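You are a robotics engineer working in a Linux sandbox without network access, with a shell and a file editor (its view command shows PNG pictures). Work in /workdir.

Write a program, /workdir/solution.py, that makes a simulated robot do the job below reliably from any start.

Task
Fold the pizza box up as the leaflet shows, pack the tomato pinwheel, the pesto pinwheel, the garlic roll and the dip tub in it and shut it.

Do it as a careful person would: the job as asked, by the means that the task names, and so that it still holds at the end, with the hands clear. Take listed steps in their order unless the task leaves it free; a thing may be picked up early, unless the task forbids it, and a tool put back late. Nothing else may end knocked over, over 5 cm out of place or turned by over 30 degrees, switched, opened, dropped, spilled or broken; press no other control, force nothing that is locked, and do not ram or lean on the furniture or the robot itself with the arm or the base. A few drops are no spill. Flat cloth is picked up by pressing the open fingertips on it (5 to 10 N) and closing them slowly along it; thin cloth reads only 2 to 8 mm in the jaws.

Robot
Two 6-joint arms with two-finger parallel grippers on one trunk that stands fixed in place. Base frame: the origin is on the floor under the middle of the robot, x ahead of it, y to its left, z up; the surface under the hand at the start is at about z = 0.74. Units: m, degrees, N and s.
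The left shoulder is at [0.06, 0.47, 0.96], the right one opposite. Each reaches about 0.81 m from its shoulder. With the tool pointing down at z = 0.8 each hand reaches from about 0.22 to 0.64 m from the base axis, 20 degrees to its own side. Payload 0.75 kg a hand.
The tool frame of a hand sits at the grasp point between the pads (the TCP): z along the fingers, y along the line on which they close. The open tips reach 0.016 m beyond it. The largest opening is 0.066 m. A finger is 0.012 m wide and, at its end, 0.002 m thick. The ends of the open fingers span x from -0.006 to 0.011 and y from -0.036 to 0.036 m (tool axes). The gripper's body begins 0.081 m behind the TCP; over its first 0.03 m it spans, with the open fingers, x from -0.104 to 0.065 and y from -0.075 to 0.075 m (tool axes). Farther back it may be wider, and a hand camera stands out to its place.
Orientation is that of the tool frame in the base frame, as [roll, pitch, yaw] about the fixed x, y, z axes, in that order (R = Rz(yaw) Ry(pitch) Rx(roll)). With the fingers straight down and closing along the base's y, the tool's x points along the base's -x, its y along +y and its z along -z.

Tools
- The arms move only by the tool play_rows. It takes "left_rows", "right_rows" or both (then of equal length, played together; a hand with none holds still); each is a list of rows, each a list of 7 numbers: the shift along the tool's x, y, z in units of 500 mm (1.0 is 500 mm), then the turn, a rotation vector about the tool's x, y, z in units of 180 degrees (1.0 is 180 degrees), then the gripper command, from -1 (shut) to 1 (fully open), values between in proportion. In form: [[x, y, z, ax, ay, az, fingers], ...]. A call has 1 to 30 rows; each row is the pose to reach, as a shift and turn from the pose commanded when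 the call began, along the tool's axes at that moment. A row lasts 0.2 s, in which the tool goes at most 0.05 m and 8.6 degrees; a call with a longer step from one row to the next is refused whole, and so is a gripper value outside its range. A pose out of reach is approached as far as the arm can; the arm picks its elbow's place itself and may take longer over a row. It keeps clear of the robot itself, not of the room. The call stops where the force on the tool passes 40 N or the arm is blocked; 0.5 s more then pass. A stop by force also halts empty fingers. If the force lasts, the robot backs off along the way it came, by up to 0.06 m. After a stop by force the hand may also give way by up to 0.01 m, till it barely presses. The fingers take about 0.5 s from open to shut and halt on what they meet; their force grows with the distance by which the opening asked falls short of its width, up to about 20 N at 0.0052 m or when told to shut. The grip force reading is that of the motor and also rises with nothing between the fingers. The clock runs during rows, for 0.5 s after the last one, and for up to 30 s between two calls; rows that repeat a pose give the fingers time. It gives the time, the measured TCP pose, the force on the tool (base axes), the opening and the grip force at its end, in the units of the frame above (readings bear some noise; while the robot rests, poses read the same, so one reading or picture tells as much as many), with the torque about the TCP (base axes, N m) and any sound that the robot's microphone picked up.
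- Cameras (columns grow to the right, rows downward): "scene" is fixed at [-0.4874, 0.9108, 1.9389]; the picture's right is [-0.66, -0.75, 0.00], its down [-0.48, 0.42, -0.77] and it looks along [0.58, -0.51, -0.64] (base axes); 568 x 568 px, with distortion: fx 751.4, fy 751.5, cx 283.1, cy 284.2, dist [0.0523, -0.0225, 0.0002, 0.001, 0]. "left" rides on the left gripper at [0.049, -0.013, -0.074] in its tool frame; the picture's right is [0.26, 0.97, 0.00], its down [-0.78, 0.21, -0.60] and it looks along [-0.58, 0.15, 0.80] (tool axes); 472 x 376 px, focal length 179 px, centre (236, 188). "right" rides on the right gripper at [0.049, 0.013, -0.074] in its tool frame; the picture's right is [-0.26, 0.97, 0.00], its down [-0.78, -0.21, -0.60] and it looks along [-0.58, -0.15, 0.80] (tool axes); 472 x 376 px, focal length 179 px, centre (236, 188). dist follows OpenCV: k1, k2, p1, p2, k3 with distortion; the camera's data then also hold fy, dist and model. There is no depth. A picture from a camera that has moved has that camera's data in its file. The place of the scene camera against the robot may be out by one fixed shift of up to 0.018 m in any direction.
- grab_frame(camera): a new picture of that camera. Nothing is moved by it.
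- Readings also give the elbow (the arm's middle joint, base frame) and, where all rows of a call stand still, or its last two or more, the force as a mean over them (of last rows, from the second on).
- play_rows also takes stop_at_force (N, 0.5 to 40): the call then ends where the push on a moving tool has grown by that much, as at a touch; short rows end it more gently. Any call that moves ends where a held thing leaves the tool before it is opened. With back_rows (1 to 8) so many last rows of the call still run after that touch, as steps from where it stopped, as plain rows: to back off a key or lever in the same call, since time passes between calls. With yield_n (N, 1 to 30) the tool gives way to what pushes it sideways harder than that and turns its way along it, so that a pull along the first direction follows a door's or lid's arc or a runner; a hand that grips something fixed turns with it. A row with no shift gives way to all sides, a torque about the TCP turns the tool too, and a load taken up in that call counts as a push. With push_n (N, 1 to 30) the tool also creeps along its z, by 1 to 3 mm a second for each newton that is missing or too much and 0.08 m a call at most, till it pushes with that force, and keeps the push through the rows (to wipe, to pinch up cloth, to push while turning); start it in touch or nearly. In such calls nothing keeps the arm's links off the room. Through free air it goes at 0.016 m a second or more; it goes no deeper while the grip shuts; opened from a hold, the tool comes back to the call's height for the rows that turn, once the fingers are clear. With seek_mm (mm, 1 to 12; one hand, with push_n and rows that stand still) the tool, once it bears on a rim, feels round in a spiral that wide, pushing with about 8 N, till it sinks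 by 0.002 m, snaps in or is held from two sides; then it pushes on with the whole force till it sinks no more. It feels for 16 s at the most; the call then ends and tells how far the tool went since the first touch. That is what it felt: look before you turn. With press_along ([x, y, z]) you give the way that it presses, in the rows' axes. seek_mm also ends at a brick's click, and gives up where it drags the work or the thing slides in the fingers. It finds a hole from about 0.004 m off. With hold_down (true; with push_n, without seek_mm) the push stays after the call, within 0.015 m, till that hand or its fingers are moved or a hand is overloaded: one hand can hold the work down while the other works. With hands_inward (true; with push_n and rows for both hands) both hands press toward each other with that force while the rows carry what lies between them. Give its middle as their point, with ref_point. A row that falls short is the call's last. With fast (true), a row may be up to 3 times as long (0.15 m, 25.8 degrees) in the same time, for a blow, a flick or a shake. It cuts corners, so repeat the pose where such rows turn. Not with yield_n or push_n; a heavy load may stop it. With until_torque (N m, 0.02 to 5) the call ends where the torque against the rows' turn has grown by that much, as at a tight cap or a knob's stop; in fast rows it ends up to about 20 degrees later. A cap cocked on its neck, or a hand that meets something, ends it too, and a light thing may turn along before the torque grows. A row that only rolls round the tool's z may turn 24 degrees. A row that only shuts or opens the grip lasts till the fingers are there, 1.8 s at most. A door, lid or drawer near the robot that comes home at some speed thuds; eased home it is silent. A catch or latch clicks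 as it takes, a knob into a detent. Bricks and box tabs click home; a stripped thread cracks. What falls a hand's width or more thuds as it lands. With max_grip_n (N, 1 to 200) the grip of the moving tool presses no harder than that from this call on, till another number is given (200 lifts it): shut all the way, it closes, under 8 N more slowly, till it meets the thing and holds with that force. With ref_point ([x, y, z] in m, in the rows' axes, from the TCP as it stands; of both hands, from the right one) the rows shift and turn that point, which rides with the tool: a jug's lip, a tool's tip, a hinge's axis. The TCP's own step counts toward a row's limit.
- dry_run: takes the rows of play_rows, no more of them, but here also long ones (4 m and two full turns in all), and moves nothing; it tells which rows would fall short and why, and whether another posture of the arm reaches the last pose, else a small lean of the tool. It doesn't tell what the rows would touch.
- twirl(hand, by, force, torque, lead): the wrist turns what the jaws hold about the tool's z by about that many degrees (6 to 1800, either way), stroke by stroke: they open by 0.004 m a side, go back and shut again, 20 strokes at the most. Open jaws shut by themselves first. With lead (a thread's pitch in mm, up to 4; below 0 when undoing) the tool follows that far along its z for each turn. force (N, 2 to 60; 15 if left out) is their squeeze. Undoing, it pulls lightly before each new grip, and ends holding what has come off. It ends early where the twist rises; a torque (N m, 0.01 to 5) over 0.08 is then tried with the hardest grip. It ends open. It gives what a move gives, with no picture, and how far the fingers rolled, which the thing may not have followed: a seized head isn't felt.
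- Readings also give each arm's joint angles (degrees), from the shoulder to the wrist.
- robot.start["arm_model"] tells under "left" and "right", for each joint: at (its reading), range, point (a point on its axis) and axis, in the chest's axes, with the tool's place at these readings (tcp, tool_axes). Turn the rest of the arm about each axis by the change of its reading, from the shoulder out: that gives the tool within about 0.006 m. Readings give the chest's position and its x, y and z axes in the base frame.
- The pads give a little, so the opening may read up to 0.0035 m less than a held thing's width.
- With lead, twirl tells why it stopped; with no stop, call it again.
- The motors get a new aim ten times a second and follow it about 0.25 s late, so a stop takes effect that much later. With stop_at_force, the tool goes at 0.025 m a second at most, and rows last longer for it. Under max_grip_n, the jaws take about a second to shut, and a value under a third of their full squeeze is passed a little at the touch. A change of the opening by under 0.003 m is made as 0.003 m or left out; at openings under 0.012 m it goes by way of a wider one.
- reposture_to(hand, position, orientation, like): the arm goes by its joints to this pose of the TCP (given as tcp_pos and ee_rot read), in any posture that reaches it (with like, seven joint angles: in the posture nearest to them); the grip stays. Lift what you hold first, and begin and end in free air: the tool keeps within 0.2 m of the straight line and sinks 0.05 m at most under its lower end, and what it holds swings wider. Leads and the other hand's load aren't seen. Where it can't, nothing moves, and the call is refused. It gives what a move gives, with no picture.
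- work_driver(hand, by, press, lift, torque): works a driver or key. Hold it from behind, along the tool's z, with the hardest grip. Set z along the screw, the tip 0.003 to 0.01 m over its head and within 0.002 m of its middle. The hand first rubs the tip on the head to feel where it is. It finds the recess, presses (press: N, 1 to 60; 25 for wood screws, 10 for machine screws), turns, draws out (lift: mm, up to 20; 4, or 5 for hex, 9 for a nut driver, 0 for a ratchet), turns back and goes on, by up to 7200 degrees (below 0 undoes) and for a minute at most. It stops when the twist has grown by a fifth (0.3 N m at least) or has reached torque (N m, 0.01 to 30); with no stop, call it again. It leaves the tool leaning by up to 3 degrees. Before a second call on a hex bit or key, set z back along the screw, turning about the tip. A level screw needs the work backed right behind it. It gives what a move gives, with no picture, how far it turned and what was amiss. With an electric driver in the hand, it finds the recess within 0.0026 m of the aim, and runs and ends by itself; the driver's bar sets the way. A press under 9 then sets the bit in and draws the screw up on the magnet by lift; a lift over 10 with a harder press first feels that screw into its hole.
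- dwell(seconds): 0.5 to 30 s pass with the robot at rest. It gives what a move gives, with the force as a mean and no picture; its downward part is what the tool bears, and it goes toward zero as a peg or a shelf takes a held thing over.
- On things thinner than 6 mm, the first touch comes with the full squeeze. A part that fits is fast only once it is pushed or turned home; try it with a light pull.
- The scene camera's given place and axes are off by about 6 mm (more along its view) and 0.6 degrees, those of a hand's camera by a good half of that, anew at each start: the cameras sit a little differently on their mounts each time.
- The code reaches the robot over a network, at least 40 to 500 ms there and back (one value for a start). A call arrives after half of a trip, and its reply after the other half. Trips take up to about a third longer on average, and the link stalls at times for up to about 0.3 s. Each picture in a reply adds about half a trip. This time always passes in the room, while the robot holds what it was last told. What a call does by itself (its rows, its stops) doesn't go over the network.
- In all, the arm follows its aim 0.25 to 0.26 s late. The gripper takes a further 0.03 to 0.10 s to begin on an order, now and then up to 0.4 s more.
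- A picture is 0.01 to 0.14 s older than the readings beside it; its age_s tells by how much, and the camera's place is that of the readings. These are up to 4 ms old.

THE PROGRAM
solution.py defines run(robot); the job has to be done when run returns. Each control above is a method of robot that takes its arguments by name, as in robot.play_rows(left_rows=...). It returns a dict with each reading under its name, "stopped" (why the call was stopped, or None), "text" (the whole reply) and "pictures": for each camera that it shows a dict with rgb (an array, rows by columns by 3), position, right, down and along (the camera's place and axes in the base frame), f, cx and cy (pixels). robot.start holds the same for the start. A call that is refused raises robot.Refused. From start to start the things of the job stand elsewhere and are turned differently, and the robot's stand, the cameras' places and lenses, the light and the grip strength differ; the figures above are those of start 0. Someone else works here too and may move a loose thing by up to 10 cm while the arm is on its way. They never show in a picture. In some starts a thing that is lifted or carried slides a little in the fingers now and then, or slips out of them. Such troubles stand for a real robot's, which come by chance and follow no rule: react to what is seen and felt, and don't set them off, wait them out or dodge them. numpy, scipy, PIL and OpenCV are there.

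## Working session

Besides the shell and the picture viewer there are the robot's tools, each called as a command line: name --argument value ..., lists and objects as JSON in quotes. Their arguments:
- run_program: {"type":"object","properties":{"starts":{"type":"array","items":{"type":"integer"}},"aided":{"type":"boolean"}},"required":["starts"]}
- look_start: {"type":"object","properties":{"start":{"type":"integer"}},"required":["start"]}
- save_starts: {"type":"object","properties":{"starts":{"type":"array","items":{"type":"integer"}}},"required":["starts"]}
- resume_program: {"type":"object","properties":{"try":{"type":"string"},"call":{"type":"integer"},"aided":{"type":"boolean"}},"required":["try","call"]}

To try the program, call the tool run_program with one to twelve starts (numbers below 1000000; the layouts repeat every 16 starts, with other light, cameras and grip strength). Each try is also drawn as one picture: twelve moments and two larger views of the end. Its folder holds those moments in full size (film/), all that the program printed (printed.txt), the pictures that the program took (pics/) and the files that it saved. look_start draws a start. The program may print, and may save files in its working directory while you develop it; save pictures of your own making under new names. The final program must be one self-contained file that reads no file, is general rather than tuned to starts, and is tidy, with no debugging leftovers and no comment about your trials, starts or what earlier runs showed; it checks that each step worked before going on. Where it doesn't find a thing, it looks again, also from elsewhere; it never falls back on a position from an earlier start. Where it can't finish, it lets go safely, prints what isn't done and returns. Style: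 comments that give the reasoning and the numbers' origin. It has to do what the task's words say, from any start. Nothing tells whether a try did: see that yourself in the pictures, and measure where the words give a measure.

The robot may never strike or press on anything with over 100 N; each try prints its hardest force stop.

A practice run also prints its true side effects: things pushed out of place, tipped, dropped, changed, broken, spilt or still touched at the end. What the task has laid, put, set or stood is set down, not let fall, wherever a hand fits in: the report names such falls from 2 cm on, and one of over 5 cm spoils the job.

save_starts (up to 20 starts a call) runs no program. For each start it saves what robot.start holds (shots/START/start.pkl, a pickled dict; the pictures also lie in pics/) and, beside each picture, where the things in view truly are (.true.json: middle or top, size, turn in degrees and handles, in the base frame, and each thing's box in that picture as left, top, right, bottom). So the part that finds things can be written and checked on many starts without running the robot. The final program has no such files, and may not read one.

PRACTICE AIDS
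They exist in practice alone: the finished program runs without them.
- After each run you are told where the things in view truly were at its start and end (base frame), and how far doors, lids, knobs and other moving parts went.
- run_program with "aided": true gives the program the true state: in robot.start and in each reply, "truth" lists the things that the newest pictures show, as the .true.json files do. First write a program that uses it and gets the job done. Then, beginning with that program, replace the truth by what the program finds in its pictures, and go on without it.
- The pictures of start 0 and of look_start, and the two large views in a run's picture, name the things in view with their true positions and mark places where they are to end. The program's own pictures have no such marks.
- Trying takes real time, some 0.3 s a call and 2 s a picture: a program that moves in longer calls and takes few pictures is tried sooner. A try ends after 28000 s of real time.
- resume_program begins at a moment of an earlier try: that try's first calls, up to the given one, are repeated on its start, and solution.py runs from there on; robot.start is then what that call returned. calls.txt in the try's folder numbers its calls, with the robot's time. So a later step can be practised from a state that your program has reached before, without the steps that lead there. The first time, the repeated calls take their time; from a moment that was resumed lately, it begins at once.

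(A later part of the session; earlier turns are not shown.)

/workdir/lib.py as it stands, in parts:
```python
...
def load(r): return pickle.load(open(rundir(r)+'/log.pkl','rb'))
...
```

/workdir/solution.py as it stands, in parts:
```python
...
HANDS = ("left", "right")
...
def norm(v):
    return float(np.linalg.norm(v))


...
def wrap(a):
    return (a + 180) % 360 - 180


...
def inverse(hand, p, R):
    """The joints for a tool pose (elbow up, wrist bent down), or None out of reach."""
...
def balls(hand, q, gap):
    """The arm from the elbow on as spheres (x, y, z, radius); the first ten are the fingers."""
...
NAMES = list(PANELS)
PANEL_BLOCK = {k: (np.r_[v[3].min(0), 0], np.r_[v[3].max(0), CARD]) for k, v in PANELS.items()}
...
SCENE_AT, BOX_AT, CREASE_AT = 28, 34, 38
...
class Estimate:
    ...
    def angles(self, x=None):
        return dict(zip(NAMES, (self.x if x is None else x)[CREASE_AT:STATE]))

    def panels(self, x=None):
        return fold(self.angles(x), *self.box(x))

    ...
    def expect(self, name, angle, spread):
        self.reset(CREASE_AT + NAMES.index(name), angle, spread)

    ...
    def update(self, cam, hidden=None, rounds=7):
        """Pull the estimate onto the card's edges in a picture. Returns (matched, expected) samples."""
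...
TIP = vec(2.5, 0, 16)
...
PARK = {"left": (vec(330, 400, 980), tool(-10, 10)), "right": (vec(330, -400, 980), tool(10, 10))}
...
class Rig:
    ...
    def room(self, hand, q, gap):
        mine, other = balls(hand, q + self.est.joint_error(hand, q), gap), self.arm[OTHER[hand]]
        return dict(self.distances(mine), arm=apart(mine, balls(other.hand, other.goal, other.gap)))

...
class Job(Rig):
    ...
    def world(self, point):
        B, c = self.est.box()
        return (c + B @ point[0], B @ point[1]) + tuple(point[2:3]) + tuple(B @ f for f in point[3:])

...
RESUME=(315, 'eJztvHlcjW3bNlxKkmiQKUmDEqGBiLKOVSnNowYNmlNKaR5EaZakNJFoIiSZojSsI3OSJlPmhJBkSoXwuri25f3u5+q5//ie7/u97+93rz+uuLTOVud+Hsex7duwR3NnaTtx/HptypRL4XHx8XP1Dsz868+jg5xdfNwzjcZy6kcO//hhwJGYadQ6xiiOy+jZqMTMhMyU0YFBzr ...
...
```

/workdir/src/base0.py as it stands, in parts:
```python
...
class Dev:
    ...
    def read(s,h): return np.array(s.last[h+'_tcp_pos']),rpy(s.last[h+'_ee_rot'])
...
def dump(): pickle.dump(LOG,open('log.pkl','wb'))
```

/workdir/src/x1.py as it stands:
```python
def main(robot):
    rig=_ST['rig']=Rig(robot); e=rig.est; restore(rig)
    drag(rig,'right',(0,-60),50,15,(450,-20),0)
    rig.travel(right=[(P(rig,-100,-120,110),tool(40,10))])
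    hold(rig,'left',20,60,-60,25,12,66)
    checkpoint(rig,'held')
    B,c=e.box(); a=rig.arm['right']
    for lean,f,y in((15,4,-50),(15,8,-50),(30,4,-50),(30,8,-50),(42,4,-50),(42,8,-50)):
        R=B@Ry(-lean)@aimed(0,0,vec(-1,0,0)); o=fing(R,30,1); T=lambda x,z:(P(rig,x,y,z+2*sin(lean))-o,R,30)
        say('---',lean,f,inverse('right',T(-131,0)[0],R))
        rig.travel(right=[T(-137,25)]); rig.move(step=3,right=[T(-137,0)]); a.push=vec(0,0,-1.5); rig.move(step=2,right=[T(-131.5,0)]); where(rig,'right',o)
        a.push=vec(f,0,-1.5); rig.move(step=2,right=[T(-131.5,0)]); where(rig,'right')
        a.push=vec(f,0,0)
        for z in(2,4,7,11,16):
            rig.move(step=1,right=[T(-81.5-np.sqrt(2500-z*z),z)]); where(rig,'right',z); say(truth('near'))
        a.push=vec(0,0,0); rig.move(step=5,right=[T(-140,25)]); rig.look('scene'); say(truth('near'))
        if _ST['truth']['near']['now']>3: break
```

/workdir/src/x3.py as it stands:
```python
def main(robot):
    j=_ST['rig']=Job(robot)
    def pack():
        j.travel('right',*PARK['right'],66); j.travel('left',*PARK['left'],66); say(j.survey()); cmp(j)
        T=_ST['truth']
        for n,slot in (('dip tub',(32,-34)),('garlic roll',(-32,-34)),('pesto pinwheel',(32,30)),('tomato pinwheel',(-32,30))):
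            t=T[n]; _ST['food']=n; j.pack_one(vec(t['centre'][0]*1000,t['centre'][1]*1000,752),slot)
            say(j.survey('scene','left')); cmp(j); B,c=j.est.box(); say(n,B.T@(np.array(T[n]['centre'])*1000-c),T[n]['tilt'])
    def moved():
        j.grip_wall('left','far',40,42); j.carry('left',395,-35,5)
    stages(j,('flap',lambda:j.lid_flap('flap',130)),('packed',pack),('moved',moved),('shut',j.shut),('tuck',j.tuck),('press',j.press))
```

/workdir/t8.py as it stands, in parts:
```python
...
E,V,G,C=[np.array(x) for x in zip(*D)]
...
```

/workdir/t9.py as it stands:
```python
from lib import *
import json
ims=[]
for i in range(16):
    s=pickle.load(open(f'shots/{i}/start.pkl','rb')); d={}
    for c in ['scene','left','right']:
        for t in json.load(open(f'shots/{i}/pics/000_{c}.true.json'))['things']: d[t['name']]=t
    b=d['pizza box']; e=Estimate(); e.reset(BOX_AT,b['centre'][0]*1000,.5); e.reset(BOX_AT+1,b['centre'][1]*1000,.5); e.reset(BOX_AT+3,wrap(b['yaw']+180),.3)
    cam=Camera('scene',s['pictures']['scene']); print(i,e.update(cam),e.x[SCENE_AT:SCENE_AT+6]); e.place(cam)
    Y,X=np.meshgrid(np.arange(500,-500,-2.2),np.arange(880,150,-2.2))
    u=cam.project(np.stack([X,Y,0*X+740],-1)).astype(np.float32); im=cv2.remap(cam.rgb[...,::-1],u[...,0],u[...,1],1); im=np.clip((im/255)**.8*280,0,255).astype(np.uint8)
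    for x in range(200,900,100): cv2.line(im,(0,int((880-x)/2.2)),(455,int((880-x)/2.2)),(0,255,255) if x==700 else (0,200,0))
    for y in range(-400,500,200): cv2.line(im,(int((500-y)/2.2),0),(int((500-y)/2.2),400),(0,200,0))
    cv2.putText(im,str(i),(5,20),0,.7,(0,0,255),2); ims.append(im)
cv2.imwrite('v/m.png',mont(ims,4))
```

```bash
cd /workdir; cat lib.py off.py t2.py; cat src/xc.py; ls runs | tail -8; ls runs/041*; cat src_old/e_job.py
```

```text
import glob,pickle,sys,json
_g=glob
for _f in sorted(_g.glob('/workdir/src/[a-y]_*.py')): exec(compile(open(_f).read(),_f,'exec'))
from mont import mont
np.set_printoptions(precision=1, suppress=True, linewidth=220)
def rundir(r): return sorted(_g.glob(f'/workdir/runs/{r}*'))[0]
def load(r): return pickle.load(open(rundir(r)+'/log.pkl','rb'))
def camof(e):
    (name,p),=e['pictures'].items(); p=dict(p); p['rgb']=cv2.imdecode(e['jpg'],1)
    est=Estimate(); est.x=e['x'].copy(); est.C=e['C'].copy()
    return est,est.place(Camera(name,p,e['arm'][name][3] if name in HANDS else None))
SHORT={'right side':'near','left side':'far','right front ear':'near front ear','left front ear':'far front ear','right back ear':'near back ear','left back ear':'far back ear','front wall':'front','wall top':'top','inner wall':'inner','back wall':'back','lid':'lid','lid flap':'flap','right lid wing':'near wing','left lid wing':'far wing'}
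def surveys(r):
    """groups of consecutive pictures: (call, est before, cams, truth dict)"""
    L=load(r); T={}; out=[]; grp=[]
    for e in L+[{}]:
        if 'jpg' not in e and grp:
            est=camof(grp[0])[0]; cams=[]
            for g in grp:
                c=est.place(camof(g)[1]); cams.append(c)
                for h in HANDS:
                    if h!=c.name: c.hide(balls(h,g['arm'][h][3],g[h+'_grip_width']*1000 if h+'_grip_width' in g else 66))
            out.append((grp[0]['call'],est,cams,dict(T))); grp=[]
        for t in e.get('truth',[]) or []:
            n=t['name'].replace('pizza box ',''); T[SHORT.get(n,n)]=t
        if 'jpg' in e: grp.append(e)
    return out
def perr(e,T):
    b=T['pizza box']; return e.x[BOX_AT:BOX_AT+4][[0,1,3]]-np.r_[np.array(b['centre'][:2])*1000,wrap(b['yaw']+180)]
from lib import *
def say(*a): pass
def truth(*a): return ''
def where(*a): pass
def cmp(*a): pass
def clr(*a): pass
import lib
lib.say,lib.truth,lib.where,lib.cmp=say,truth,where,cmp
class FakeRobot:
    start={'time':0}
    for h in HANDS:
        start[h+'_tcp_pos']=PARK[h][0]/1000; start[h+'_ee_rot']=Rotation.from_matrix(PARK[h][1]).as_euler('xyz',degrees=True); start[h+'_force']=[0,0,0]; start[h+'_grip_width']=.066
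class Dry(Job):
    quiet=False; worst=(99,'')
    def __init__(s,x,y,yaw,**ang):
        super().__init__(FakeRobot()); s.est.x[BOX_AT:BOX_AT+2]=x,y; s.est.x[BOX_AT+3]=yaw; s.reply={}
        for k,v in ang.items(): s.est.expect(k.replace('_',' '),v,1)
    def survey(s,*a,**k): return []
    def settle(s,*a,**k): pass
    def play(s,tracks,**o):
        import inspect
        st=[f.function for f in inspect.stack()[1:7]]; st=[f for f in st if f not in('move','slide','travel','go','<lambda>')][:2]
        s.shape=s.est.panels()
        for h,t in tracks.items():
            a=s.arm[h]; Q=np.array([r[0] for r in t]); rs=[s.room(h,r[0],r[1]) for r in t]
            m={k:round(min(r[k] for r in rs)) for k in rs[0]}
            bb=min(body(s,h,r[0],r[1]) for r in t)
            warn=[f'{k}={v}' for k,v in m.items() if k not in('box','table') and v<15]+[f'body-box={bb:.0f}']*int(bb<10)+[f'q1={Q[:,1].max():.0f}']*int(Q[:,1].max()>66)+[f'q2={Q[:,2].min():.0f}']*int(Q[:,2].min()<35)+[f'q3={abs(Q[:,3]).max():.0f}']*int(abs(Q[:,3]).max()>120)+[f'q4={Q[:,4].min():.0f}']*int(Q[:,4].min()<20)+[f'q5={abs(Q[:,5]).max():.0f}']*int(abs(Q[:,5]).max()>155)
            s.worst=min(s.worst,(min([v for k,v in m.items() if k not in('box','table')]+[bb+5,3*(Q[:,4].min()-12),5*(69-Q[:,1].max()),2*(Q[:,2].min()-20),135-abs(Q[:,3]).max(),2*(170-abs(Q[:,5]).max())]),h[0]+' '+st[0]+' '+' '.join(warn)))
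            if s.quiet<2 and (warn or not s.quiet): print(h[0],'<'.join(st),len(t),np.round(Q[-1]).astype(int),'arm',m['arm'],*warn)
            a.goal=a.q=Q[-1]; a.gap=t[-1][1]; a.width=a.gap
def body(s,h,q,gap):
    b=balls(h,q,gap)[8:]; p,r=b[:,:3],b[:,3]
    return min((p[:,2]-r-740).min(),min((np.linalg.norm((p-t)@R-np.clip((p-t)@R,*PANEL_BLOCK[n]),axis=1)-r).min() for n,(R,t) in s.shape.items()))
def show(j,h,pt):
    p,R,gap=j.world(pt)[:3]; q=inverse(h,p-R@TIP,R); j.shape=j.est.panels()
    if q is None: return 'out of reach'
    return f"{np.round(q).astype(int)} "+' '.join(f'{k}={v:.0f}' for k,v in j.room(h,q,gap).items() if v<60)+f' body={body(j,h,q,gap):.0f}'

def scan(f,poses,most=10,**ang):
    out=[]
    for pose in poses:
        j=Dry(*pose[:3],**ang); j.quiet=2
        try: f(j,*pose[3:]); out.append((round(j.worst[0]),pose,j.worst[1]))
        except Trouble as t: pass
    for o in sorted(out,reverse=True)[:most]: print(*o)
from lib import *
np.set_printoptions(precision=2)
def truths(s): return {t['name']:t for f in sorted(glob.glob(f'shots/{s}/pics/*.true.json')) for t in (lambda d:d if isinstance(d,list) else d.get('things'))(json.load(open(f)))}
KEY={'tomato pinwheel':'spiral','pesto pinwheel':'spiral','garlic roll':'rim','dip tub':'lid'}
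def rep(tag,cam,T,span):
    for n in FOOD:
        if n not in T: continue
        c=np.array(T[n]['centre'])*1000; u=cam.project(c)
        if not(10<u[0]<460 and 10<u[1]<200): continue
        F=food_map(cam,n,c,span,T[n]['foot_top_z'][0]*1000); i,j=np.unravel_index(F[KEY[n]].argmax(),F['rim'].shape)
        if F['share'][i,j]>.6: out.append((n,f"{tag:8} {n[:6]} {i-span:3} {j-span:3} d={norm(c-cam.p):.0f} "+' '.join(f'{k}={v[i,j]:.2f}' for k,v in F.items())))
out=[]
for call,e,cams,T in surveys('039'):
    if call<303:
      for c in cams:
        if c.name=='left': rep(str(call),c,T,12)
for s in range(0,16,2):
    S=pickle.load(open(f'shots/{s}/start.pkl','rb')); rep('s%d'%s,Camera('left',S['pictures']['left']),truths(s),25)
for n,l in sorted(out,key=lambda x:x[0]): print(l)
def calib(rig):
    b=_ST['truth']['pizza box']; e=rig.est
    e.x[BOX_AT:BOX_AT+2]=np.array(b['centre'][:2])*1000; e.x[BOX_AT+3]=wrap(b['yaw']+180)
    for h in HANDS: rig.anchor(h,*PARK[h])
    say('scene',e.update(rig.look('scene')))
    for h,s in(('right',-1),('left',1)):
        for y,x,z,az,lean,roll in [(110,-30,130,55,0,0),(60,-70,90,20,25,-40),(60,30,90,90,25,40),(0,-40,70,50,35,60),(20,40,70,50,35,-60),(100,-90,60,45,5,70),(90,60,60,45,15,-50)]:
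            B,c=e.box(); p=c+B@vec(x,y*s-(40 if s<0 else 0),z); R=tool(-s*az,lean,roll*s)
            try: rig.travel(h,p,R,66,rest=1)
            except Trouble as t: say(t); continue
            e.update(rig.look(h))
        rig.travel(h,*PARK[h],66)
def cmp(rig):
    e=rig.est; T=_ST['truth']; b=T['pizza box']; A=e.angles()
    d=e.x[BOX_AT:BOX_AT+4][[0,1,3]]; t=np.r_[np.array(b['centre'][:2])*1000,wrap(b['yaw']+180)]
    say('   est',d,'err',d-t,' '.join(f"{n}={A[n]:.0f}/{T[n]['now']:.0f}" for n in NAMES if n in T and 'now' in T[n] and max(abs(A[n]),abs(T[n]['now']))>2))
034_start13
035_start13
036_start13
037_start13
038_start13
039_start13
040_start13
041_start13
calls.txt
ck.pkl
film
film.png
log.pkl
log.txt
pics
printed.txt
solution.py
# ---------------------------------------------------------------- folding

X, Y, NONE = vec(1, 0, 0), vec(0, 1, 0), np.zeros(3)
# Each hand leans away from its own shoulder; that adds reach and keeps the two hands apart.
AWAY = {"left": -Y, "right": Y}


def jaws(across, ramp, along, lean):
    """Tool axes that close along `across`, tips ahead by `ramp` that way and by `lean` toward `along`."""
    down = across * sin(ramp) - UP * cos(ramp)
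    z, x = down * cos(lean) + along * sin(lean), down * sin(lean) - along * cos(lean)
    return np.array([x, np.cross(z, x), z]).T


def tip_drop(R):
    """How far the lowest corner of a fingertip (10 by 2 mm) hangs under its middle."""
    return 5 * abs(R[2, 0]) + 2 * abs(R[2, 1])


def kept(angle):
    """The angle that a crease springs back to: it keeps 55 % of a bend, and loses 63 degrees at most."""
    return max(0.0, 0.55 * angle - 4)


class Hook:
    """The flat inner face of one open finger, as a ramp under a flap's edge. All in the box frame."""

    def __init__(self, hand, crease, out, lengths, ramp, along, lean):
        self.hand, self.crease, self.out, self.lengths = hand, vec(*crease, CARD / 2), out, np.atleast_1d(lengths)
        self.R = jaws(-out, ramp, along, lean)
        self.middle = (-out * cos(ramp) + UP * sin(ramp)) * OPEN / 2
        # The inner face itself slopes by 4 degrees.
        self.slope = 86 - ramp

    def at(self, out, up, push=NONE):
        p = self.crease + self.out * out
        p[2] = max(up, tip_drop(self.R) + 2.5)
        return p + self.middle, self.R, OPEN, push

    def bending(self, angles, force, depth=13):
        """The pose that holds the flap at these angles, one a crease, the tip `depth` past its edge."""
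        slopes = np.cumsum(angles)
        angle, face = slopes[-1], max(slopes[-1], self.slope)
        out = self.lengths @ cos(slopes) + CARD / 2 * sin(angle) - depth * cos(face)
        up = self.lengths @ sin(slopes) + CARD / 2 * (1 - cos(angle)) - depth * sin(face)
        return self.at(out, up, (UP * cos(angle) - self.out * sin(angle)) * force)

    def path(self, start, end, force=0.0, count=8):
        return [self.bending(a, force * min(1, a / 70)) for a in np.linspace(start, end, count)]


class Job(Rig):
    # ---- moves in the box frame

    def world(self, point):
        B, c = self.est.box()
        return (c + B @ point[0], B @ point[1]) + tuple(point[2:3]) + tuple(B @ f for f in point[3:])

    def go(self, hand, point, rest=0):
        self.arm[hand].relax()
        self.travel(hand, *self.world(point)[:3], rest=rest)

    def slide(self, step, rest=0, **paths):
        self.move(step=step, rest=rest, **{h: [self.world(p) for p in path] for h, path in paths.items()})

    def here(self, hand, measured=False):
        B, c = self.est.box()
        p, R = self.arm[hand].pose() if measured else self.arm[hand].aim()
        return B.T @ (p - c), B.T @ R

    def lift(self, hand, by=60):
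        arm = self.arm[hand]
        p, R = arm.aim()
        arm.trim = np.zeros(6)
        self.move(step=12, **{hand: [(p, R, arm.gap, NONE), (p + UP * 10, R), (p + UP * by, R)]})

    def stance(self, hand, paths, avoid=()):
        """Of some paths in the box frame, the one with most room for the hand's body and a well bent wrist."""
        arm, other = self.arm[hand], self.arm[OTHER[hand]]
        swept = [balls(other.hand, other.goal, other.gap)]
        swept += [balls(other.hand, other.joints_for(*self.world(p)[:2]), p[2]) for p in avoid]
        swept, best, self.shape = np.concatenate(swept), None, self.est.panels()
        for path in paths:
            points = [self.world(p)[:3] for p in path]
            if not all(arm.reaches(p, R) for p, R, _ in points):
                continue
            joints = np.array([arm.joints_for(p, R) for p, R, _ in points])
            if abs(np.diff(joints, axis=0)).max(initial=0) > 60:
                continue
            terms = []
            for q, (_, _, gap) in zip(joints, points):
                b = balls(hand, q, gap)
                terms.append([apart(b, swept), *self.distances(b[8:]).values(), 3 * (q[4] - 12), 5 * (69 - q[1]),
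                              2 * (q[2] - 20), 130 - abs(q[3]), 2 * (168 - abs(q[5]))])
            terms = np.min(terms, 0)
            score = -np.exp(-terms / 12).sum()
            if best is None or score > best[0]:
                best = score, path, terms
        if best is None:
            raise Trouble(f"the {hand} hand can't reach the box")
        say('stance', hand, best[1][0][0], best[1][0][1][:, 2] * 100, best[2])
        return best[1]

    def hold(self, hand, spots, avoid=(), force=15):
        """Pin the card to the table with shut fingertips, out of the way of the other hand's path."""
        B, c = self.est.box()
        points = []
        for x, y in spots:
            away = B.T @ (c - SHOULDER[hand]) + [x, y, 0]
            for swerve, lean, roll in product((-60, -30, 0, 30, 60), (15, 27, 39, 50), (-90, -45, 0, 45, 90)):
                R = tool(atan2(away[1], away[0]) + swerve, lean, roll)
                points.append([(vec(x, y, CARD + tip_drop(R)), R, 0)])
        p, R, _ = self.stance(hand, points, avoid)[0]
        self.go(hand, (p + UP * 20, R, 0))
        self.slide(6, **{hand: [(p, R), (p, R, 0, -UP * force)]})

    def survey(self, *names):
        return [self.est.update(self.look(name)) for name in names or ("scene", "left", "right")]

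    # ---- steps

    def drag(self, x, y, yaw):
        B, c = self.est.box()
        Q, to = Rz(yaw) @ B.T, vec(x, y, c[2])
        spots = {"left": (vec(-10, 50, 4), tool(-55, 25), 4), "right": (vec(30, -200, 4), tool(35, 10), 8)}
        paths = {}
        for hand, (p, R, force) in spots.items():
            p = c + B @ p
            self.travel(hand, p + UP * 30, R, 0)
            paths[hand] = (p, to + Q @ (p - c), R, force)
        self.move(step=6, **{h: [(p, R), (p, R, 0, -UP * f)] for h, (p, _, R, f) in paths.items()})
        rows = np.ceil(max(norm(b - a) for a, b, _, _ in paths.values()) / 6)
        tracks = {}
        for hand, (a, b, R, f) in paths.items():
            push = f * (0.5 * unit(b - a) - UP)
            tracks[hand] = [(self.arm[hand].joints_for(c + (to - c) * k + Rz(wrap(yaw - atan2(B[1, 0], B[0, 0])) * k) @ (a - c), R), 0, push)
                            for k in np.arange(1, rows + 1) / rows]
        self.play(tracks)
        self.est.x[BOX_AT:BOX_AT + 2], self.est.x[BOX_AT + 3] = (x, y), yaw
        self.est.shaken(8, 4)
        self.move(step=12, **{h: [(b, R, 0, NONE), (b + UP * 80, R, OPEN)] for h, (_, b, R, _) in paths.items()})

    def get_under(self, hook, depth=14):
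        """The flap is in the air: straddle its edge from above, then slide one finger beneath it."""
        n = hook.lengths.sum()
        self.slide(8, **{hook.hand: [hook.at(n + 14, 30), hook.at(n + 8, 0), hook.at(n - depth, 0)]})

    def sweep(self, hook, name, start, end, force):
        hand = hook.hand
        self.slide(5, **{hand: hook.path(start, end, force, 16)})
        if end < 150: self.settle(hand)
        where(self, hand, 'swept'); say(truth(), self.room(hand, self.arm[hand].q, 66))
        self.arm[hand].trim = np.zeros(6)
        self.slide(8, **{hand: hook.path(end, kept(end) - 12)})
        self.est.expect(name, kept(end), 8)
        self.lift(hand, 50)

    def far_side(self):
        hook = Hook("left", (81.5, 50), X, 50, 30, -Y, 45)
        self.go("left", hook.at(66, 55))
        R = jaws(X, -10, Y, 20)
        self.go("right", (vec(-124, -30, 30), R, 0))
        self.slide(4, right=[(vec(-124, -30, 4), R), (vec(-124, -30, -3), R, 0, -1.5 * UP)])
        say('seesaw', truth())
        self.get_under(hook); say('under', truth())
        self.slide(2, right=[(vec(-124, -30, 8), R, 0, NONE)])
        self.lift("right", 40); say('let go', truth())
        self.hold("right", [(15, -15), (10, -35), (0, 0)], hook.path(20, 140))
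        self.est.expect("far", 18, 8)
        self.est.shaken(5, 2)
        say(self.survey()); cmp(self)
        self.sweep(hook, "far", 20, 140, 3.5)
        self.lift("right")

    def wall_pose(self, name, y, angle, lean, hand, up=30):
< truncated lines 303-311 >
...{hand: [(p, R, 36), (p, R, 0)]})
        where(self, hand, 'gripped')

    def carry(self, hand, x, y, yaw):
        """Slide the gripped box over the table."""
        point, push = self.here(hand), self.arm[hand].push
        self.slide(7, **{hand: [point + (0, NONE)]})
        self.est.x[BOX_AT:BOX_AT + 2], self.est.x[BOX_AT + 3] = (x, y), yaw
        self.est.shaken(4, 3)
        self.slide(7, **{hand: [point, point + (0, push)]})

    def pitch(self, hand, about, by, push=NONE):
        """Turn the gripped box about the line y = about on the table; the front rises for by > 0."""
        (p, R), pivot = self.here(hand), vec(0, about, 0)
        self.slide(4, **{hand: [(pivot + Rx(a) @ (p - pivot), Rx(a) @ R, 0, push) for a in np.linspace(0, by, 2 + int(abs(by) / 7))[1:]]})

    def let_go(self, hand):
        p, R = self.here(hand)
        self.slide(8, **{hand: [(p, R, 0, NONE), (p, R, 26), (p + UP * 50, R)]})

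    def grip_front(self, x=0, lean=25):
        p, R = vec(x, 83, 32), jaws(Y, 0, X, lean)
        self.go("left", (p + 42 * UP, R, 40))
        self.slide(8, rest=3, left=[(p, R, 40), (p, R, 0)])
        where(self, "left", 'gripped')

    def near_side(self):
        self.grip_wall("left", "far", 35, 35)
        self.carry("left", 418, -35, 8)
        hook = Hook("right", (-81.5, -35), -X, 50, 30, Y, 0)
        self.go("right", hook.at(66, 55))
        say(self.survey()); cmp(self)
        self.pitch("left", -340, 6); say('rocked', truth())
        self.get_under(hook); say('under', truth())
        self.pitch("left", -340, -6)
        self.let_go("left"); say('let go', truth())
        self.hold("left", [(-15, 20), (-10, 40), (0, 0), (10, 20)], hook.path(20, 140))
        self.est.expect("near", 18, 8)
        self.est.shaken(5, 2)
        say(self.survey()); cmp(self)
        self.sweep(hook, "near", 20, 140, 3.5)

    def ear(self, hand, side, end):
        """Pinch the ear from above and turn it about its crease; the grip keeps the soft side upright."""
        name, s, e = f"{side} {end} ear", (1 if side == "far" else -1), (1 if end == "front" else -1)
        now = self.est.angles()

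        def grip(wall, angle, flip, lean, gap=0, out=0):
            R, t = fold({side: wall, name: angle})[name]
            z, y = -s * X * cos(lean) + e * Y * sin(lean), flip * UP
            axes = fold({side: 87, name: angle})[name][0] @ np.array([np.cross(y, z), y, z]).T
            return R @ vec(s * (116 + out), e * 115, CARD / 2) + t, axes, gap

        def path(flip, lean):
            turned = [grip(85, a, flip, lean) for a in np.linspace(now[name], 156, 11)]
            return [grip(now[side], now[name], flip, lean, 34, out) for out in (34, 0)] + turned

        points = self.stance(hand, [path(*way) for way in product((1, -1), (-16, -8, 0, 8, 16))])
        self.go(hand, points[0])
        self.slide(8, rest=3, **{hand: [points[1], points[1][:2] + (0,)]})
        where(self, hand, 'gripped'); say(truth(side, name))
        self.slide(12, rest=1, **{hand: points[2:]})
        where(self, hand, 'turned'); say(truth(side, name))
        p, R, _ = points[-5]
        self.slide(12, **{hand: points[-2:-6:-1] + [(p, R, 30), (p + UP * 40, R)]})
        self.est.expect(name, kept(156), 8)

    def squeeze_ear(self, hand, side):
        """Crease a back ear flat against its side. Unless it rests square, the back wall jams under it."""
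        name, s = side + " back ear", (1 if side == "far" else -1)
        now = self.est.angles()

        def straddle(angle, lean, outer, up=35, gap=None):
            wall, R = self.wall_pose(side, -89.3 - 38 * cos(angle), now[side] if angle < 100 else 86, lean, hand, up)
            inner = 38 * sin(max(angle, 90)) + CARD / 2
            inward = R[:, 1] * np.sign(-s * R[0, 1])
            return wall + inward * (inner - outer) / 2, R, inner + outer if gap is None else gap

        def path(lean):
            arc = [straddle(a, lean, outer) for a, outer in ((90, 10), (110, 9), (130, 7), (150, 5))]
            first = now[name] - 20
            return [straddle(first, lean, 10, 68), straddle(first, lean, 10), *arc, straddle(172, lean, 2, gap=0)]

        points = self.stance(hand, [path(lean) for lean in (5, 15, 25)])
        self.go(hand, points[0])
        self.slide(9, rest=5, **{hand: points[1:]})
        where(self, hand, 'squeezed'); say(truth(side, name))
        self.slide(12, **{hand: points[-2::-1]})
        self.est.expect(name, kept(172), 4); say(truth(side, name))

    def upright(self, hand, name, to, force):
        """Turn the gripped side about its crease and bear down on it."""
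        s, (p, R) = (1 if name == "far" else -1), self.here(hand)
        now = atan2(-R[2, 2], -s * R[0, 2])
        Q, pivot = Ry(-s * (to - now)), vec(s * 81.5, 0, CARD / 2)
        self.slide(4, **{hand: [(pivot + Q @ (p - pivot), Q @ R, 0, -UP * force)]})
        self.est.expect(name, to, 3)

    def front_lift(self):
        hook = Hook("left", (FX, 86.5), Y, vec(50, 7.1, 48.4), 35, X, 0)
        self.upright("right", "far", 90, 0)
        self.go("left", hook.at(122, 60))
        say(self.survey()); cmp(self)
        self.pitch("right", -340, 4.5); say('rocked', truth())
        self.get_under(hook); say('under', truth())
        self.pitch("right", -340, -4.5)
        self.upright("right", "far", 90, 10); say('down', truth())

    def front_raise(self):
        hook = Hook("left", (FX, 86.5), Y, vec(50, 7.1, 48.4), 35, X, 0)
        for part in (np.linspace(10, 30, 3), np.linspace(40, 60, 3), np.linspace(70, 90, 3)):
            self.slide(6, left=[hook.bending((a, 5, 5), min(1.5, a / 20)) for a in part])
            where(self, 'left', 'raised'); say(truth('front', 'top', 'inner'))
        self.slide(8, left=[hook.bending((a, 0, 0), 0) for a in (85, 70, 55, 40)] + [hook.at(150, 90)])
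        self.est.expect("front", kept(90), 8)
        say(self.survey()); cmp(self)

    def front_over(self):
        self.lift("left", 50)
        self.carry("right", 385, -85, 15)
        say(self.survey()); cmp(self)
        R = jaws(-Y, 35, X, 0)
        back = (Y * cos(35) - UP * sin(35)) * OPEN / 2
        now = self.est.angles()["front"]
        first = lead(now, 0, 0, 0)[0]
        self.slide(8, left=[(first + back + vec(0, 45, 60), R, OPEN), (first + back + vec(0, 35, 15), R, OPEN), (first + back + vec(0, 25, 0), R, OPEN)])
        path = []
        for angles in ((60, 4, 4, 1), (75, 5, 5, 1.5), (91, 8, 8, 2), (91, 25, 12, 3), (91, 45, 13, 3), (91, 62, 14, 3)):
            p, push = lead(*angles, 9)
            path.append((p + back, R, OPEN, push))
        self.slide(5, left=path)
        where(self, 'left', 'over'); say(truth())

    def front_roll(self):
        outer, path = vec(FX, 88, 15), []
        for top, inner in ((76, 14), (88, 16), (92, 30), (92, 45), (92, 60), (85, 78), (80, 95)):
            p, push = lead(90, top, inner, 4, 9)
            d = p - outer
            R = jaws(-Y, np.clip(atan2(d[2], -d[1]), 0, 38), X, 0)
            path.append((outer + R[:, 1] * (d @ R[:, 1]) / 2, R, min(OPEN, abs(d @ R[:, 1])) * (inner < 85), push * UP - 2 * Y))
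        self.slide(8, left=path, rest=4)
        where(self, 'left', 'pinched'); say(truth())
        p, R = self.here("left")
        self.slide(3, rest=2, left=[(p, Rx(-9) @ R, 0, NONE), (p, Rx(-9) @ R), (p, Rx(3) @ R)])
        self.slide(8, left=[(p, R, 30), (p + UP * 55, R)])
        for name, angle in (("front", 89.5), ("top", 80), ("inner", 99), ("near", 89), ("far front ear", 90), ("near front ear", 90)):
            self.est.expect(name, angle, 0.5)
        p, R = vec(0, 82, 53), jaws(X, 0, -Y, 15)
        self.go("left", (p + 15 * UP, R, 0))
        self.slide(4, rest=3, left=[(p, R), (p, R, 0, -24 * UP)])
        self.lift("left"); say(truth())

    def float_lid(self):
        """Crease the back a little, so that it keeps the lid a finger's height off the table."""
        hook = Hook("right", (0, -86.5), -Y, vec(50.1, 162.4, 41.3), 35, X, 15)
        self.go("right", hook.at(270, 65))
        say(self.survey()); cmp(self)
        self.pitch("left", 88, -7); say('rocked', truth('back', 'lid', 'flap'))
        self.get_under(hook); say('under', truth('back', 'lid', 'flap'))
        self.pitch("left", 88, 7, -5 * UP)
        self.slide(10, right=[hook.bending((a, min(a, 9), 1), 0.5) for a in np.linspace(6, 37, 5)]); say('up', truth('back', 'lid', 'flap'))
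        self.slide(12, right=[hook.bending((a, 0, 0), 0) for a in np.linspace(38, 6, 5)] + [hook.at(275, 20), hook.at(275, 80)])
        self.let_go("left"); say('floats', truth('back', 'lid', 'flap'))
        self.est.expect("back", 9, 4)
        self.est.shaken(4, 2)

    def lid_flap(self, name, end, hand="right"):
        s = {"far wing": 1, "near wing": -1, "flap": 0}[name]
        if s:
            along = AWAY[hand]
            y = -220 - 5 * along[1]
            hooks = [Hook(hand, (s * 77.3, y), s * X, 40.7, 30, along, lean) for lean in (-15, 0, 15, 30, 40, 50)]
            spots = [(-s * x, y + along[1] * dy) for x in (20, 40, 55) for dy in (5, 20, 35)]
        else:
            hooks = [Hook(hand, (0, -299), -Y, 41.3, 30, X, lean) for lean in (-30, -15, 0, 15, 30)]
            spots = [(0, -170), (0, -190), (0, -210)]
        paths = [[h.at(56, 55), h.at(48, 0)] + h.path(30, end, 0, 4) for h in hooks]
        best = self.stance(hand, paths)
        hook = hooks[[p is best for p in paths].index(True)]
        self.go(hand, hook.at(56, 65))
        say(self.survey()); cmp(self)
        self.get_under(hook, 10); say('under', truth('back', name))
        self.hold(OTHER[hand], spots, hook.path(20, end)); say('held', truth('back', name))
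        pin = self.here(OTHER[hand])
        for a, b in ((22, 100), (100, 135), (135, end)):
            path = hook.path(a, b, 4.5, 8)
            self.slide(5, **{hand: path, OTHER[hand]: [pin + (0, -15 * UP - 0.7 * p[3] * [1, 1, 0]) for p in path]})
            self.settle(hand, most=8, tries=1)
            where(self, hand, 'settled'); say(truth(name))
        self.arm[hand].trim = np.zeros(6)
        self.slide(8, **{hand: hook.path(end, kept(end) - 12), OTHER[hand]: [pin + (0, -15 * UP)]})
        self.est.expect(name, kept(end), 8)
        self.lift(hand, 50)
        self.lift(OTHER[hand])
        self.est.shaken(5, 2)
        self.est.expect("back", 8, 4)

    def pack_one(self, at, slot):
        arm, (B, c) = self.arm["left"], self.est.box()
        to = c + B @ vec(*slot, CARD)
        away = at - SHOULDER["left"]
        for lean in (0, 6, 12, 18, 24, 30):
            R, Q = tool(atan2(away[1], away[0]), lean), B @ tool(-45, lean)
            if all(arm.reaches(p, A) and arm.joints_for(p, A)[2] > 48 for p, A in ((at, R), (to + UP * 70, Q))):
                break
        low = UP * (5 + tip_drop(R))
        self.travel("left", at + low + 60 * UP, R, OPEN, rest=1)
        self.look("left")
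        at[:2] = np.array(_ST['truth'][_ST['food']]['centre'][:2]) * 1000
        self.move(step=8, left=[(at + low + 45 * UP, R), (at + low, R, OPEN)], rest=1)
        self.play({"left": [(arm.goal, 0)] * 4}, max_grip_n=4)
        say('gripped', lean, arm.width, self.reply["left_grip_force"], arm.pose()[0] - arm.aim()[0])
        high = c[2] + 72 + low[2]
        self.move(step=14, left=[(vec(*at[:2], high), R), (vec(*to[:2], high), Q)])
        self.move(step=7, left=[(to + low, Q)], rest=1)
        say('down', arm.width, arm.pose()[0] - arm.aim()[0], arm.force)
        gap = min(OPEN, arm.width + 9)
        self.play({"left": [(arm.goal, gap)] * 2})
        self.move(step=10, left=[(to + low - Q[:, 2] * 45, Q), (vec(*to[:2], high), Q)], options={"max_grip_n": 200})

    def on_lid(self, back, lid, reach, force, lean=45):
        """Both open fingertips on the lid's outside, `reach` from its hinge."""
        R, t = fold({"back": back, "lid": lid})["lid"]
        A = jaws(X, 0, Y, lean)
        return R @ vec(0, -136.6 - reach, -5 * abs(R[:, 2] @ A[:, 0])) + t, A, 50, R[:, 2] * force

    def shut(self):
        T = lambda: say(truth('back', 'lid', 'flap', 'far wing', 'near wing', 'far back ear', 'far'))
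        R = jaws(X, 0, Y, 45)
        low = tip_drop(R) + 2.5
        self.go("right", (vec(0, -325, 60), R, 50))
        say(self.survey()); cmp(self)
        self.slide(8, right=[(vec(0, -315, low), R), (vec(0, -290, low), R)]); T()
        self.slide(12, right=[self.on_lid(a, min(a - 5, 10), 148, 0.6) for a in np.linspace(10, 60, 6)]); T()
        self.slide(12, right=[self.on_lid(a, 10, d, 0.8) for a, d in ((70, 135), (80, 118), (91, 100))]); T()
        self.slide(8, right=[self.on_lid(91, a, 100, 1.2, 45 - a / 6) for a in (25, 42)]); T()
        self.est.expect("back", 90, 1); self.est.expect("lid", 42, 4)
        p, R = self.here("left")
        self.slide(8, left=[(p, R, 0, NONE), (p, R, 16), (p - R[:, 2] * 60, R), (p - R[:, 2] * 60 + 50 * Y, R)]); T()
        self.slide(8, right=[self.on_lid(90, a, 100, 1.2, 45 - a / 6) for a in (55, 62, 69)]); T()
        self.est.expect("lid", 68, 3); self.est.shaken(3, 2)

    def on_flap(self, lid, flap, reach, force):
        R, t = fold({"back": 86, "lid": lid + 4, "flap": flap})["flap"]
        A = jaws(X, 0, -Y, 50)
        return R @ vec(0, -299 - reach, 0) + t + 5 * A[:, 0], A, 50, R[:, 2] * force

    def tuck(self):
        T = lambda: say(truth('back', 'lid', 'flap', 'far wing', 'near wing'))
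        p, R = self.on_flap(69, 50, 34, 0)[:2]
        self.go("left", (p + vec(0, 25, 10), R, 50))
        say(self.survey()); cmp(self)
        self.slide(5, left=[self.on_flap(69, a, 34, f) for a, f in ((55, 0), (80, 0.5), (95, 1), (110, 2))]); T(); where(self, 'left'); self.look("left")
        for lid, flap, reach in ((73, 110, 30), (77, 110, 23), (81, 105, 13)):
            self.slide(3, rest=1, left=[self.on_flap(lid, flap, reach, 2)], right=[self.on_lid(89, lid + 2, 100, 2, 33)]); T(); where(self, 'left'); where(self, 'right')
        self.look("left")
        self.slide(8, left=[(vec(0, 115, 80), R, 50, NONE)]); T()
        self.est.expect("lid", 80, 3); self.est.shaken(3, 2)
        say(self.survey()); cmp(self)

    def press(self):
        T = lambda: say(truth('back', 'lid', 'flap', 'far wing', 'near wing'))
        self.slide(4, rest=2, right=[self.on_lid(90, 90, 110, 2, 30)]); T(); where(self, 'right'); self.look("left")
        self.slide(4, rest=2, right=[self.on_lid(90, 90, 110, 8, 30)]); T(); where(self, 'right'); self.look("left")
        self.lift("right"); T()
        for k in range(3):
            self.robot.dwell(seconds=10); self.look("left"); T()
        self.travel("left", *PARK["left"], OPEN); self.travel("right", *PARK["right"], OPEN)


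FX = 42


def lead(front, top, inner, force, depth=14):
    """Where the leading fingertip bears on the inner wall, and the push there."""
    R, t = fold({"front": front, "top": top, "inner": inner})["inner"]
    return R @ vec(FX, 192 - depth, -1.5) + t, R[:, 2] * force
```

```bash
cd /workdir; mkdir -p old_exp; mv src/base0.py src/e1.py src/e2.py src/e3.py src/kin0.py src/vis0.py src/x1.py src/x2.py src/x3.py src/xc.py t3.py t4.py t5.py t6.py t7.py t8.py t9.py cal.pkl hull.npy old_exp/
cat > build.py <<'EOF'
#!/usr/bin/env python3
"""build.py final | build.py [stop=TITLE] [RUN CHECKPOINT]"""
import sys,glob,pickle,base64,zlib
s='\n\n'.join(open(f).read().strip('\n')+'\n' for f in sorted(glob.glob('src/[a-y]_*.py')))
args=[a for a in sys.argv[1:] if not a.startswith('stop=')]; stop=next((a[5:] for a in sys.argv if a.startswith('stop=')),None)
if args!=['final']:
    res=None
    if args:
        run=glob.glob(f'runs/{args[0]}*')[0]; ck=pickle.load(open(run+'/ck.pkl','rb'))
        name=next(k for k in ck if args[1] in k); n,st=ck[name]
        res=(n,base64.b64encode(zlib.compress(st)).decode(),name); print('resume',run,n,name)
    s+=f'RESUME={res!r}\nSTOP={stop!r}\n'+open('src/dev.py').read()
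compile(s,'solution.py','exec'); open('solution.py','w').write(s)
EOF
cat > src/dev.py <<'EOF'
# ---- dev helpers
import pickle, base64, time, traceback, zlib, inspect, builtins
np.set_printoptions(precision=1, suppress=True, linewidth=220)
_LOG=[]; _TXT=open('log.txt','w'); _ST={'calls':0,'truth':{}, 'ck':{}, 'last':{}}
SHORT={'right side':'near','left side':'far','right front ear':'near front ear','left front ear':'far front ear','right back ear':'near back ear','left back ear':'far back ear','front wall':'front','wall top':'top','inner wall':'inner','back wall':'back','lid':'lid','lid flap':'flap','right lid wing':'near wing','left lid wing':'far wing'}
ABBR={'near front ear':'nfe','far front ear':'ffe','near back ear':'nbe','far back ear':'fbe','near wing':'nw','far wing':'fw'}
def say(*a):
    builtins.print(f"[{_ST['calls']}]",*[round(float(x),1) if isinstance(x,(float,np.floating)) else x for x in a],file=_TXT,flush=True)
def print(*a):
    builtins.print(f"[{_ST['calls']}]",*a); say('PRINT',*a)
def changes():
    T,L,o=_ST['truth'],_ST['last'],[]
    for n,t in T.items():
        if n in NAMES and 'now' in t:
            if abs(t['now']-L.get(n,0))>2.5: L[n]=t['now']; o.append(f"{ABBR.get(n,n)}={t['now']:.0f}")
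        elif n=='pizza box' or n in FOOD:
            p=np.r_[np.array(t['centre'])*1000,wrap(t.get('yaw',0)+180)*(n=='pizza box')]
            if abs(p-L.get(n,0)).max()>3: L[n]=p; o.append(f"{n[:5]}={np.round(p).astype(int).tolist()}".replace(' ',''))
    return ' '.join(o)
class Spy:
    def __init__(s,r):
        s.r=r; s.start=r.start; s.Refused=r.Refused; s.note(r.start)
    def note(s,d):
        for t in d.get('truth',[]) or []:
            n=t['name'].replace('pizza box ',''); t=dict(t); t['call']=_ST['calls']; _ST['truth'][SHORT.get(n,n)]=t
    def __getattr__(s,n):
        def f(**k):
            d=getattr(s.r,n)(**k); _ST['calls']+=1; s.note(d)
            e={a:b for a,b in d.items() if a not in('pictures','text')}; e['fn']=n; e['call']=_ST['calls']
            e['pictures']={c:{a:b for a,b in p.items() if a!='rgb'} for c,p in d.get('pictures',{}).items()}
            rig=_ST.get('rig')
            if rig: e['x']=rig.est.x.copy(); e['arm']={h:(a.goal.copy(),a.way.copy(),a.sent,a.q.copy(),a.gap) for h,a in rig.arm.items()}
            if n=='grab_frame' and rig: e['C']=rig.est.C.astype(np.float64); e['jpg']=cv2.imencode('.png',d['pictures'][k['camera']]['rgb'])[1]
            _LOG.append(e)
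            ex=[l for l in d.get('text','').split('\n') if l and not l.startswith(('left','right','time','chest','taken','stops so far'))]
            fr=[]; f_=inspect.currentframe().f_back
            while f_ and f_.f_code.co_name not in('attempt','run'):
                if f_.f_code.co_name not in('play','move','slide','travel','go','look','<listcomp>','<lambda>'): fr.append(f_.f_code.co_name)
                f_=f_.f_back
            ch=changes(); hands=[h for h in HANDS if h+'_rows' in k]
            if n!='grab_frame' or ch: say('<'.join(fr[:2]),*[f"{h[0]}{len(k[h+'_rows'])} w={d[h+'_grip_width']*1000:.1f} F={norm(d[h+'_force']):.0f}" for h in hands],ch,*(['!!',d.get('stopped'),ex] if d.get('stopped') or ex else []))
            return d
        return f
def cmp(rig):
    e=rig.est; T=_ST['truth']; A=e.angles()
    d=e.x[BOX_AT:BOX_AT+4][[0,1,3]]
    if 'pizza box' not in T: return f'est {d} '+' '.join(f'{ABBR.get(n,n)}={a:.0f}' for n,a in A.items() if abs(a)>2)
    b=T['pizza box']; t=np.r_[np.array(b['centre'][:2])*1000,wrap(b['yaw']+180)]
    return f'est {d} err {d-t} '+' '.join(f"{ABBR.get(n,n)}={A[n]:.0f}/{T[n]['now']:.0f}" for n in NAMES if n in T and 'now' in T[n] and abs(A[n]-T[n]['now'])>3)
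def checkpoint(rig,name):
    _ST['ck'][name]=(_ST['calls'],pickle.dumps({k:v for k,v in vars(rig).items() if k not in('arm','est','robot','reply','shape')}|{'arm':{h:{k:v for k,v in vars(a).items() if k!='est'} for h,a in rig.arm.items()},'est':vars(rig.est)}))
    T=_ST['truth']
    say('== done',name,'t',rig.reply.get('time'),' '.join(f"{ABBR.get(n,n)}={T[n]['now']:.0f}" for n in NAMES if n in T and abs(T[n].get('now',0))>2))
def restore(rig):
    _ST['calls']=RESUME[0]; S=pickle.loads(zlib.decompress(base64.b64decode(RESUME[1])))
    vars(rig.est).update(S.pop('est'))
    for h,a in S.pop('arm').items(): vars(rig.arm[h]).update(a)
    vars(rig).update(S); rig.reply=rig.robot.start
class Halt(BaseException): pass
_Job=Job
class Job(_Job):
    def __init__(s,robot):
        super().__init__(robot); _ST['rig']=s; _ST['skip']=RESUME is not None
    def withdraw(s):
        if _ST['skip']: _ST['skip']=False; return restore(s)
        super().withdraw()
    def steps(s):
        L=list(super().steps())
        return L[[t for t,_ in L].index(RESUME[2])+1:] if RESUME else L
    def attempt(s,title,step):
        ok=super().attempt(title,step)
        if ok: checkpoint(s,title)
        if STOP and STOP in title: raise Halt
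        return ok
    def survey(s,*o):
        t=time.process_time(); r=super().survey(*o); say('   survey',cmp(s),f'{time.process_time()-t:.1f}s'); return r
    def find_blank(s,again):
        super().find_blank(again); say('   found',cmp(s),s.est.x[:34])
    def see_food(s,cam,name,*a):
        p=super().see_food(cam,name,*a); T=_ST['truth'].get(name)
        say('   food',name,p,'err',None if p is None or not T else p[:2]-np.array(T['centre'][:2])*1000); return p
_run=run
def run(robot):
    try: _run(Spy(robot))
    except Halt: pass
    except Exception: say('\n'.join(l for l in traceback.format_exc().split('\n') if not l.strip().startswith(('~','^')))[-1200:]); builtins.print('CRASH')
    finally: pickle.dump(_LOG,open('log.pkl','wb')); pickle.dump(_ST['ck'],open('ck.pkl','wb'))
EOF
cat > off.py <<'EOF'
from lib import *
import inspect
class FakeRobot:
    start={'time':0}
    class Refused(Exception): pass
    def dwell(s,**k): pass
    for h in HANDS:
        start[h+'_tcp_pos']=PARK[h][0]/1000; start[h+'_ee_rot']=Rotation.from_matrix(PARK[h][1]).as_euler('xyz',degrees=True); start[h+'_force']=[0,0,0]; start[h+'_grip_width']=.066
class Dry(Job):
    quiet=1; worst=(99,''); 
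    def __init__(s,x,y,yaw,**ang):
        super().__init__(FakeRobot()); s.est.x[BOX_AT:BOX_AT+2]=x,y; s.est.x[BOX_AT+3]=yaw; s.reply={}; s.packed=set(); s.rows=0
        for k,v in ang.items(): s.est.expect(k.replace('_',' '),v,1)
    def survey(s,*o):
        if o:
            for k,v in o[0].items(): s.est.expect(k,v,3)
        return 0
    def settle(s,*a,**k): pass
    def anchor(s,*a): pass
    def look(s,*a): pass
    def play(s,tracks,**o):
        st=[f.function for f in inspect.stack()[1:9]]; st=[f for f in st if f not in('move','slide','travel','go','<lambda>')][:2]
        s.shape=s.est.panels(); s.rows+=max(map(len,tracks.values()))
        for h,t in tracks.items():
            a=s.arm[h]; Q=np.array([r[0] for r in t]); rs=[s.room(h,r[0],r[1]) for r in t]
            m={k:round(min(r[k] for r in rs)) for k in rs[0]}
            bb=min(body(s,h,r[0],r[1]) for r in t)
            warn=[f'{k}={v}' for k,v in m.items() if k not in('box','table') and v<15]+[f'body-box={bb:.0f}']*int(bb<10)+[f'q1={Q[:,1].max():.0f}']*int(Q[:,1].max()>66)+[f'q2={Q[:,2].min():.0f}']*int(Q[:,2].min()<35)+[f'q3={abs(Q[:,3]).max():.0f}']*int(abs(Q[:,3]).max()>120)+[f'q4={Q[:,4].min():.0f}']*int(Q[:,4].min()<20)+[f'q5={abs(Q[:,5]).max():.0f}']*int(abs(Q[:,5]).max()>155)
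            s.worst=min(s.worst,(min([v for k,v in m.items() if k not in('box','table')]+[bb+5,3*(Q[:,4].min()-12),5*(69-Q[:,1].max()),2*(Q[:,2].min()-20),135-abs(Q[:,3]).max(),2*(170-abs(Q[:,5]).max())]),h[0]+' '+st[0]+' '+' '.join(warn)))
            if s.quiet<2 and (warn or not s.quiet): print('  ',h[0],'<'.join(st),len(t),np.round(Q[-1]).astype(int),'arm',m['arm'],*warn)
            a.goal=a.q=Q[-1]; a.gap=t[-1][1]; a.width=max(a.gap,5.5)
            if len(t[-1])>2: a.push=t[-1][2]
def body(s,h,q,gap):
    b=balls(h,q,gap)[8:]; p,r=b[:,:3],b[:,3]
    return min((p[:,2]-r-740).min(),min((np.linalg.norm((p-t)@R-np.clip((p-t)@R,*PANEL_BLOCK[n]),axis=1)-r).min() for n,(R,t) in s.shape.items()))
def show(j,h,pt):
    p,R,gap=j.world(pt)[:3]; q=inverse(h,p-R@TIP,R); j.shape=j.est.panels()
    if q is None: return 'out of reach'
    return f"{np.round(q).astype(int)} "+' '.join(f'{k}={v:.0f}' for k,v in j.room(h,q,gap).items() if v<60)+f' body={body(j,h,q,gap):.0f}'
def scan(f,poses,most=10,**ang):
    out=[]
    for pose in poses:
        j=Dry(*pose[:3],**ang); j.quiet=2
        try: f(j,*pose[3:]); out.append((round(j.worst[0]),pose,j.worst[1]))
        except Trouble as t: pass
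    for o in sorted(out,reverse=True)[:most]: print(*o)
if __name__=='__main__':
    j=Dry(450,-30,0); j.clicks=0
    for title,step in list(j.steps())[1:]:
        if 'packing' in title: continue
        print(title)
        try: step(0)
        except Trouble as t: print('   TROUBLE',t)
        if 'locking' in title: j.clicks=2; step(0)
    print(j.rows)
EOF
export OMP_NUM_THREADS=1; python3 off.py
```

```text
the far side
   r drag<far_side 14 [ 34  21 124   2  10  -2] arm 155 q4=10
   r drag<far_side 9 [ 34  27 124   4   5  -4] arm 155 q4=5
   TROUBLE the right arm can't reach [ 404. -231.  744.]
the near side
   TROUBLE the left arm can't reach [606.   5. 742.]
the near back ear
   TROUBLE the left arm can't reach [606.  15. 742.]
the far back ear
   TROUBLE the left arm can't reach [606.  15. 742.]
the near front ear
   TROUBLE the right arm can't reach [606. -63. 742.]
the far front ear
   TROUBLE the right arm can't reach [606. -63. 742.]
raising the front wall
   TROUBLE the right arm can't reach [606. -63. 742.]
rolling the front wall
   TROUBLE the right arm can't reach [606. -63. 742.]
locking the tabs
   l lock_front<<module> 26 [ -52   48   61   16   66 -149] arm 152 body-box=6
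   TROUBLE the tabs haven't clicked
floating the lid
   r float_lid<<module> 12 [ 15  14 129  73  28 -41] arm 256 q4=7
the near wing
the far wing
   l pinch<grip_front 12 [-48  35  98  33  33 -71] arm 420 food=13
the flap
shutting the lid
   l pinch<grip_far 12 [-26  57  63 -52  61 102] arm 463 food=13 body-box=9
   l carry<raise_lid 13 [-37  49  78 -63  37  95] arm 394 food=14 body-box=9
   l upright<raise_lid 2 [-37  49  78 -63  37  95] arm 394 body-box=9
   r raise_lid<shut 11 [  -1   37  114   60   54 -144] arm 336 body-box=6
   r raise_lid<shut 29 [  31   22  103   58   49 -101] arm 128 body-box=-0
   l raise_lid<shut 17 [-28  36  96 -65  41 105] arm 85 body-box=9
   r shut<<module> 10 [ 46  41  83  36  41 -73] arm 75 body-box=9
   r lift<shut 8 [ 46  35  81  31  48 -67] arm 73 body-box=9
917
```

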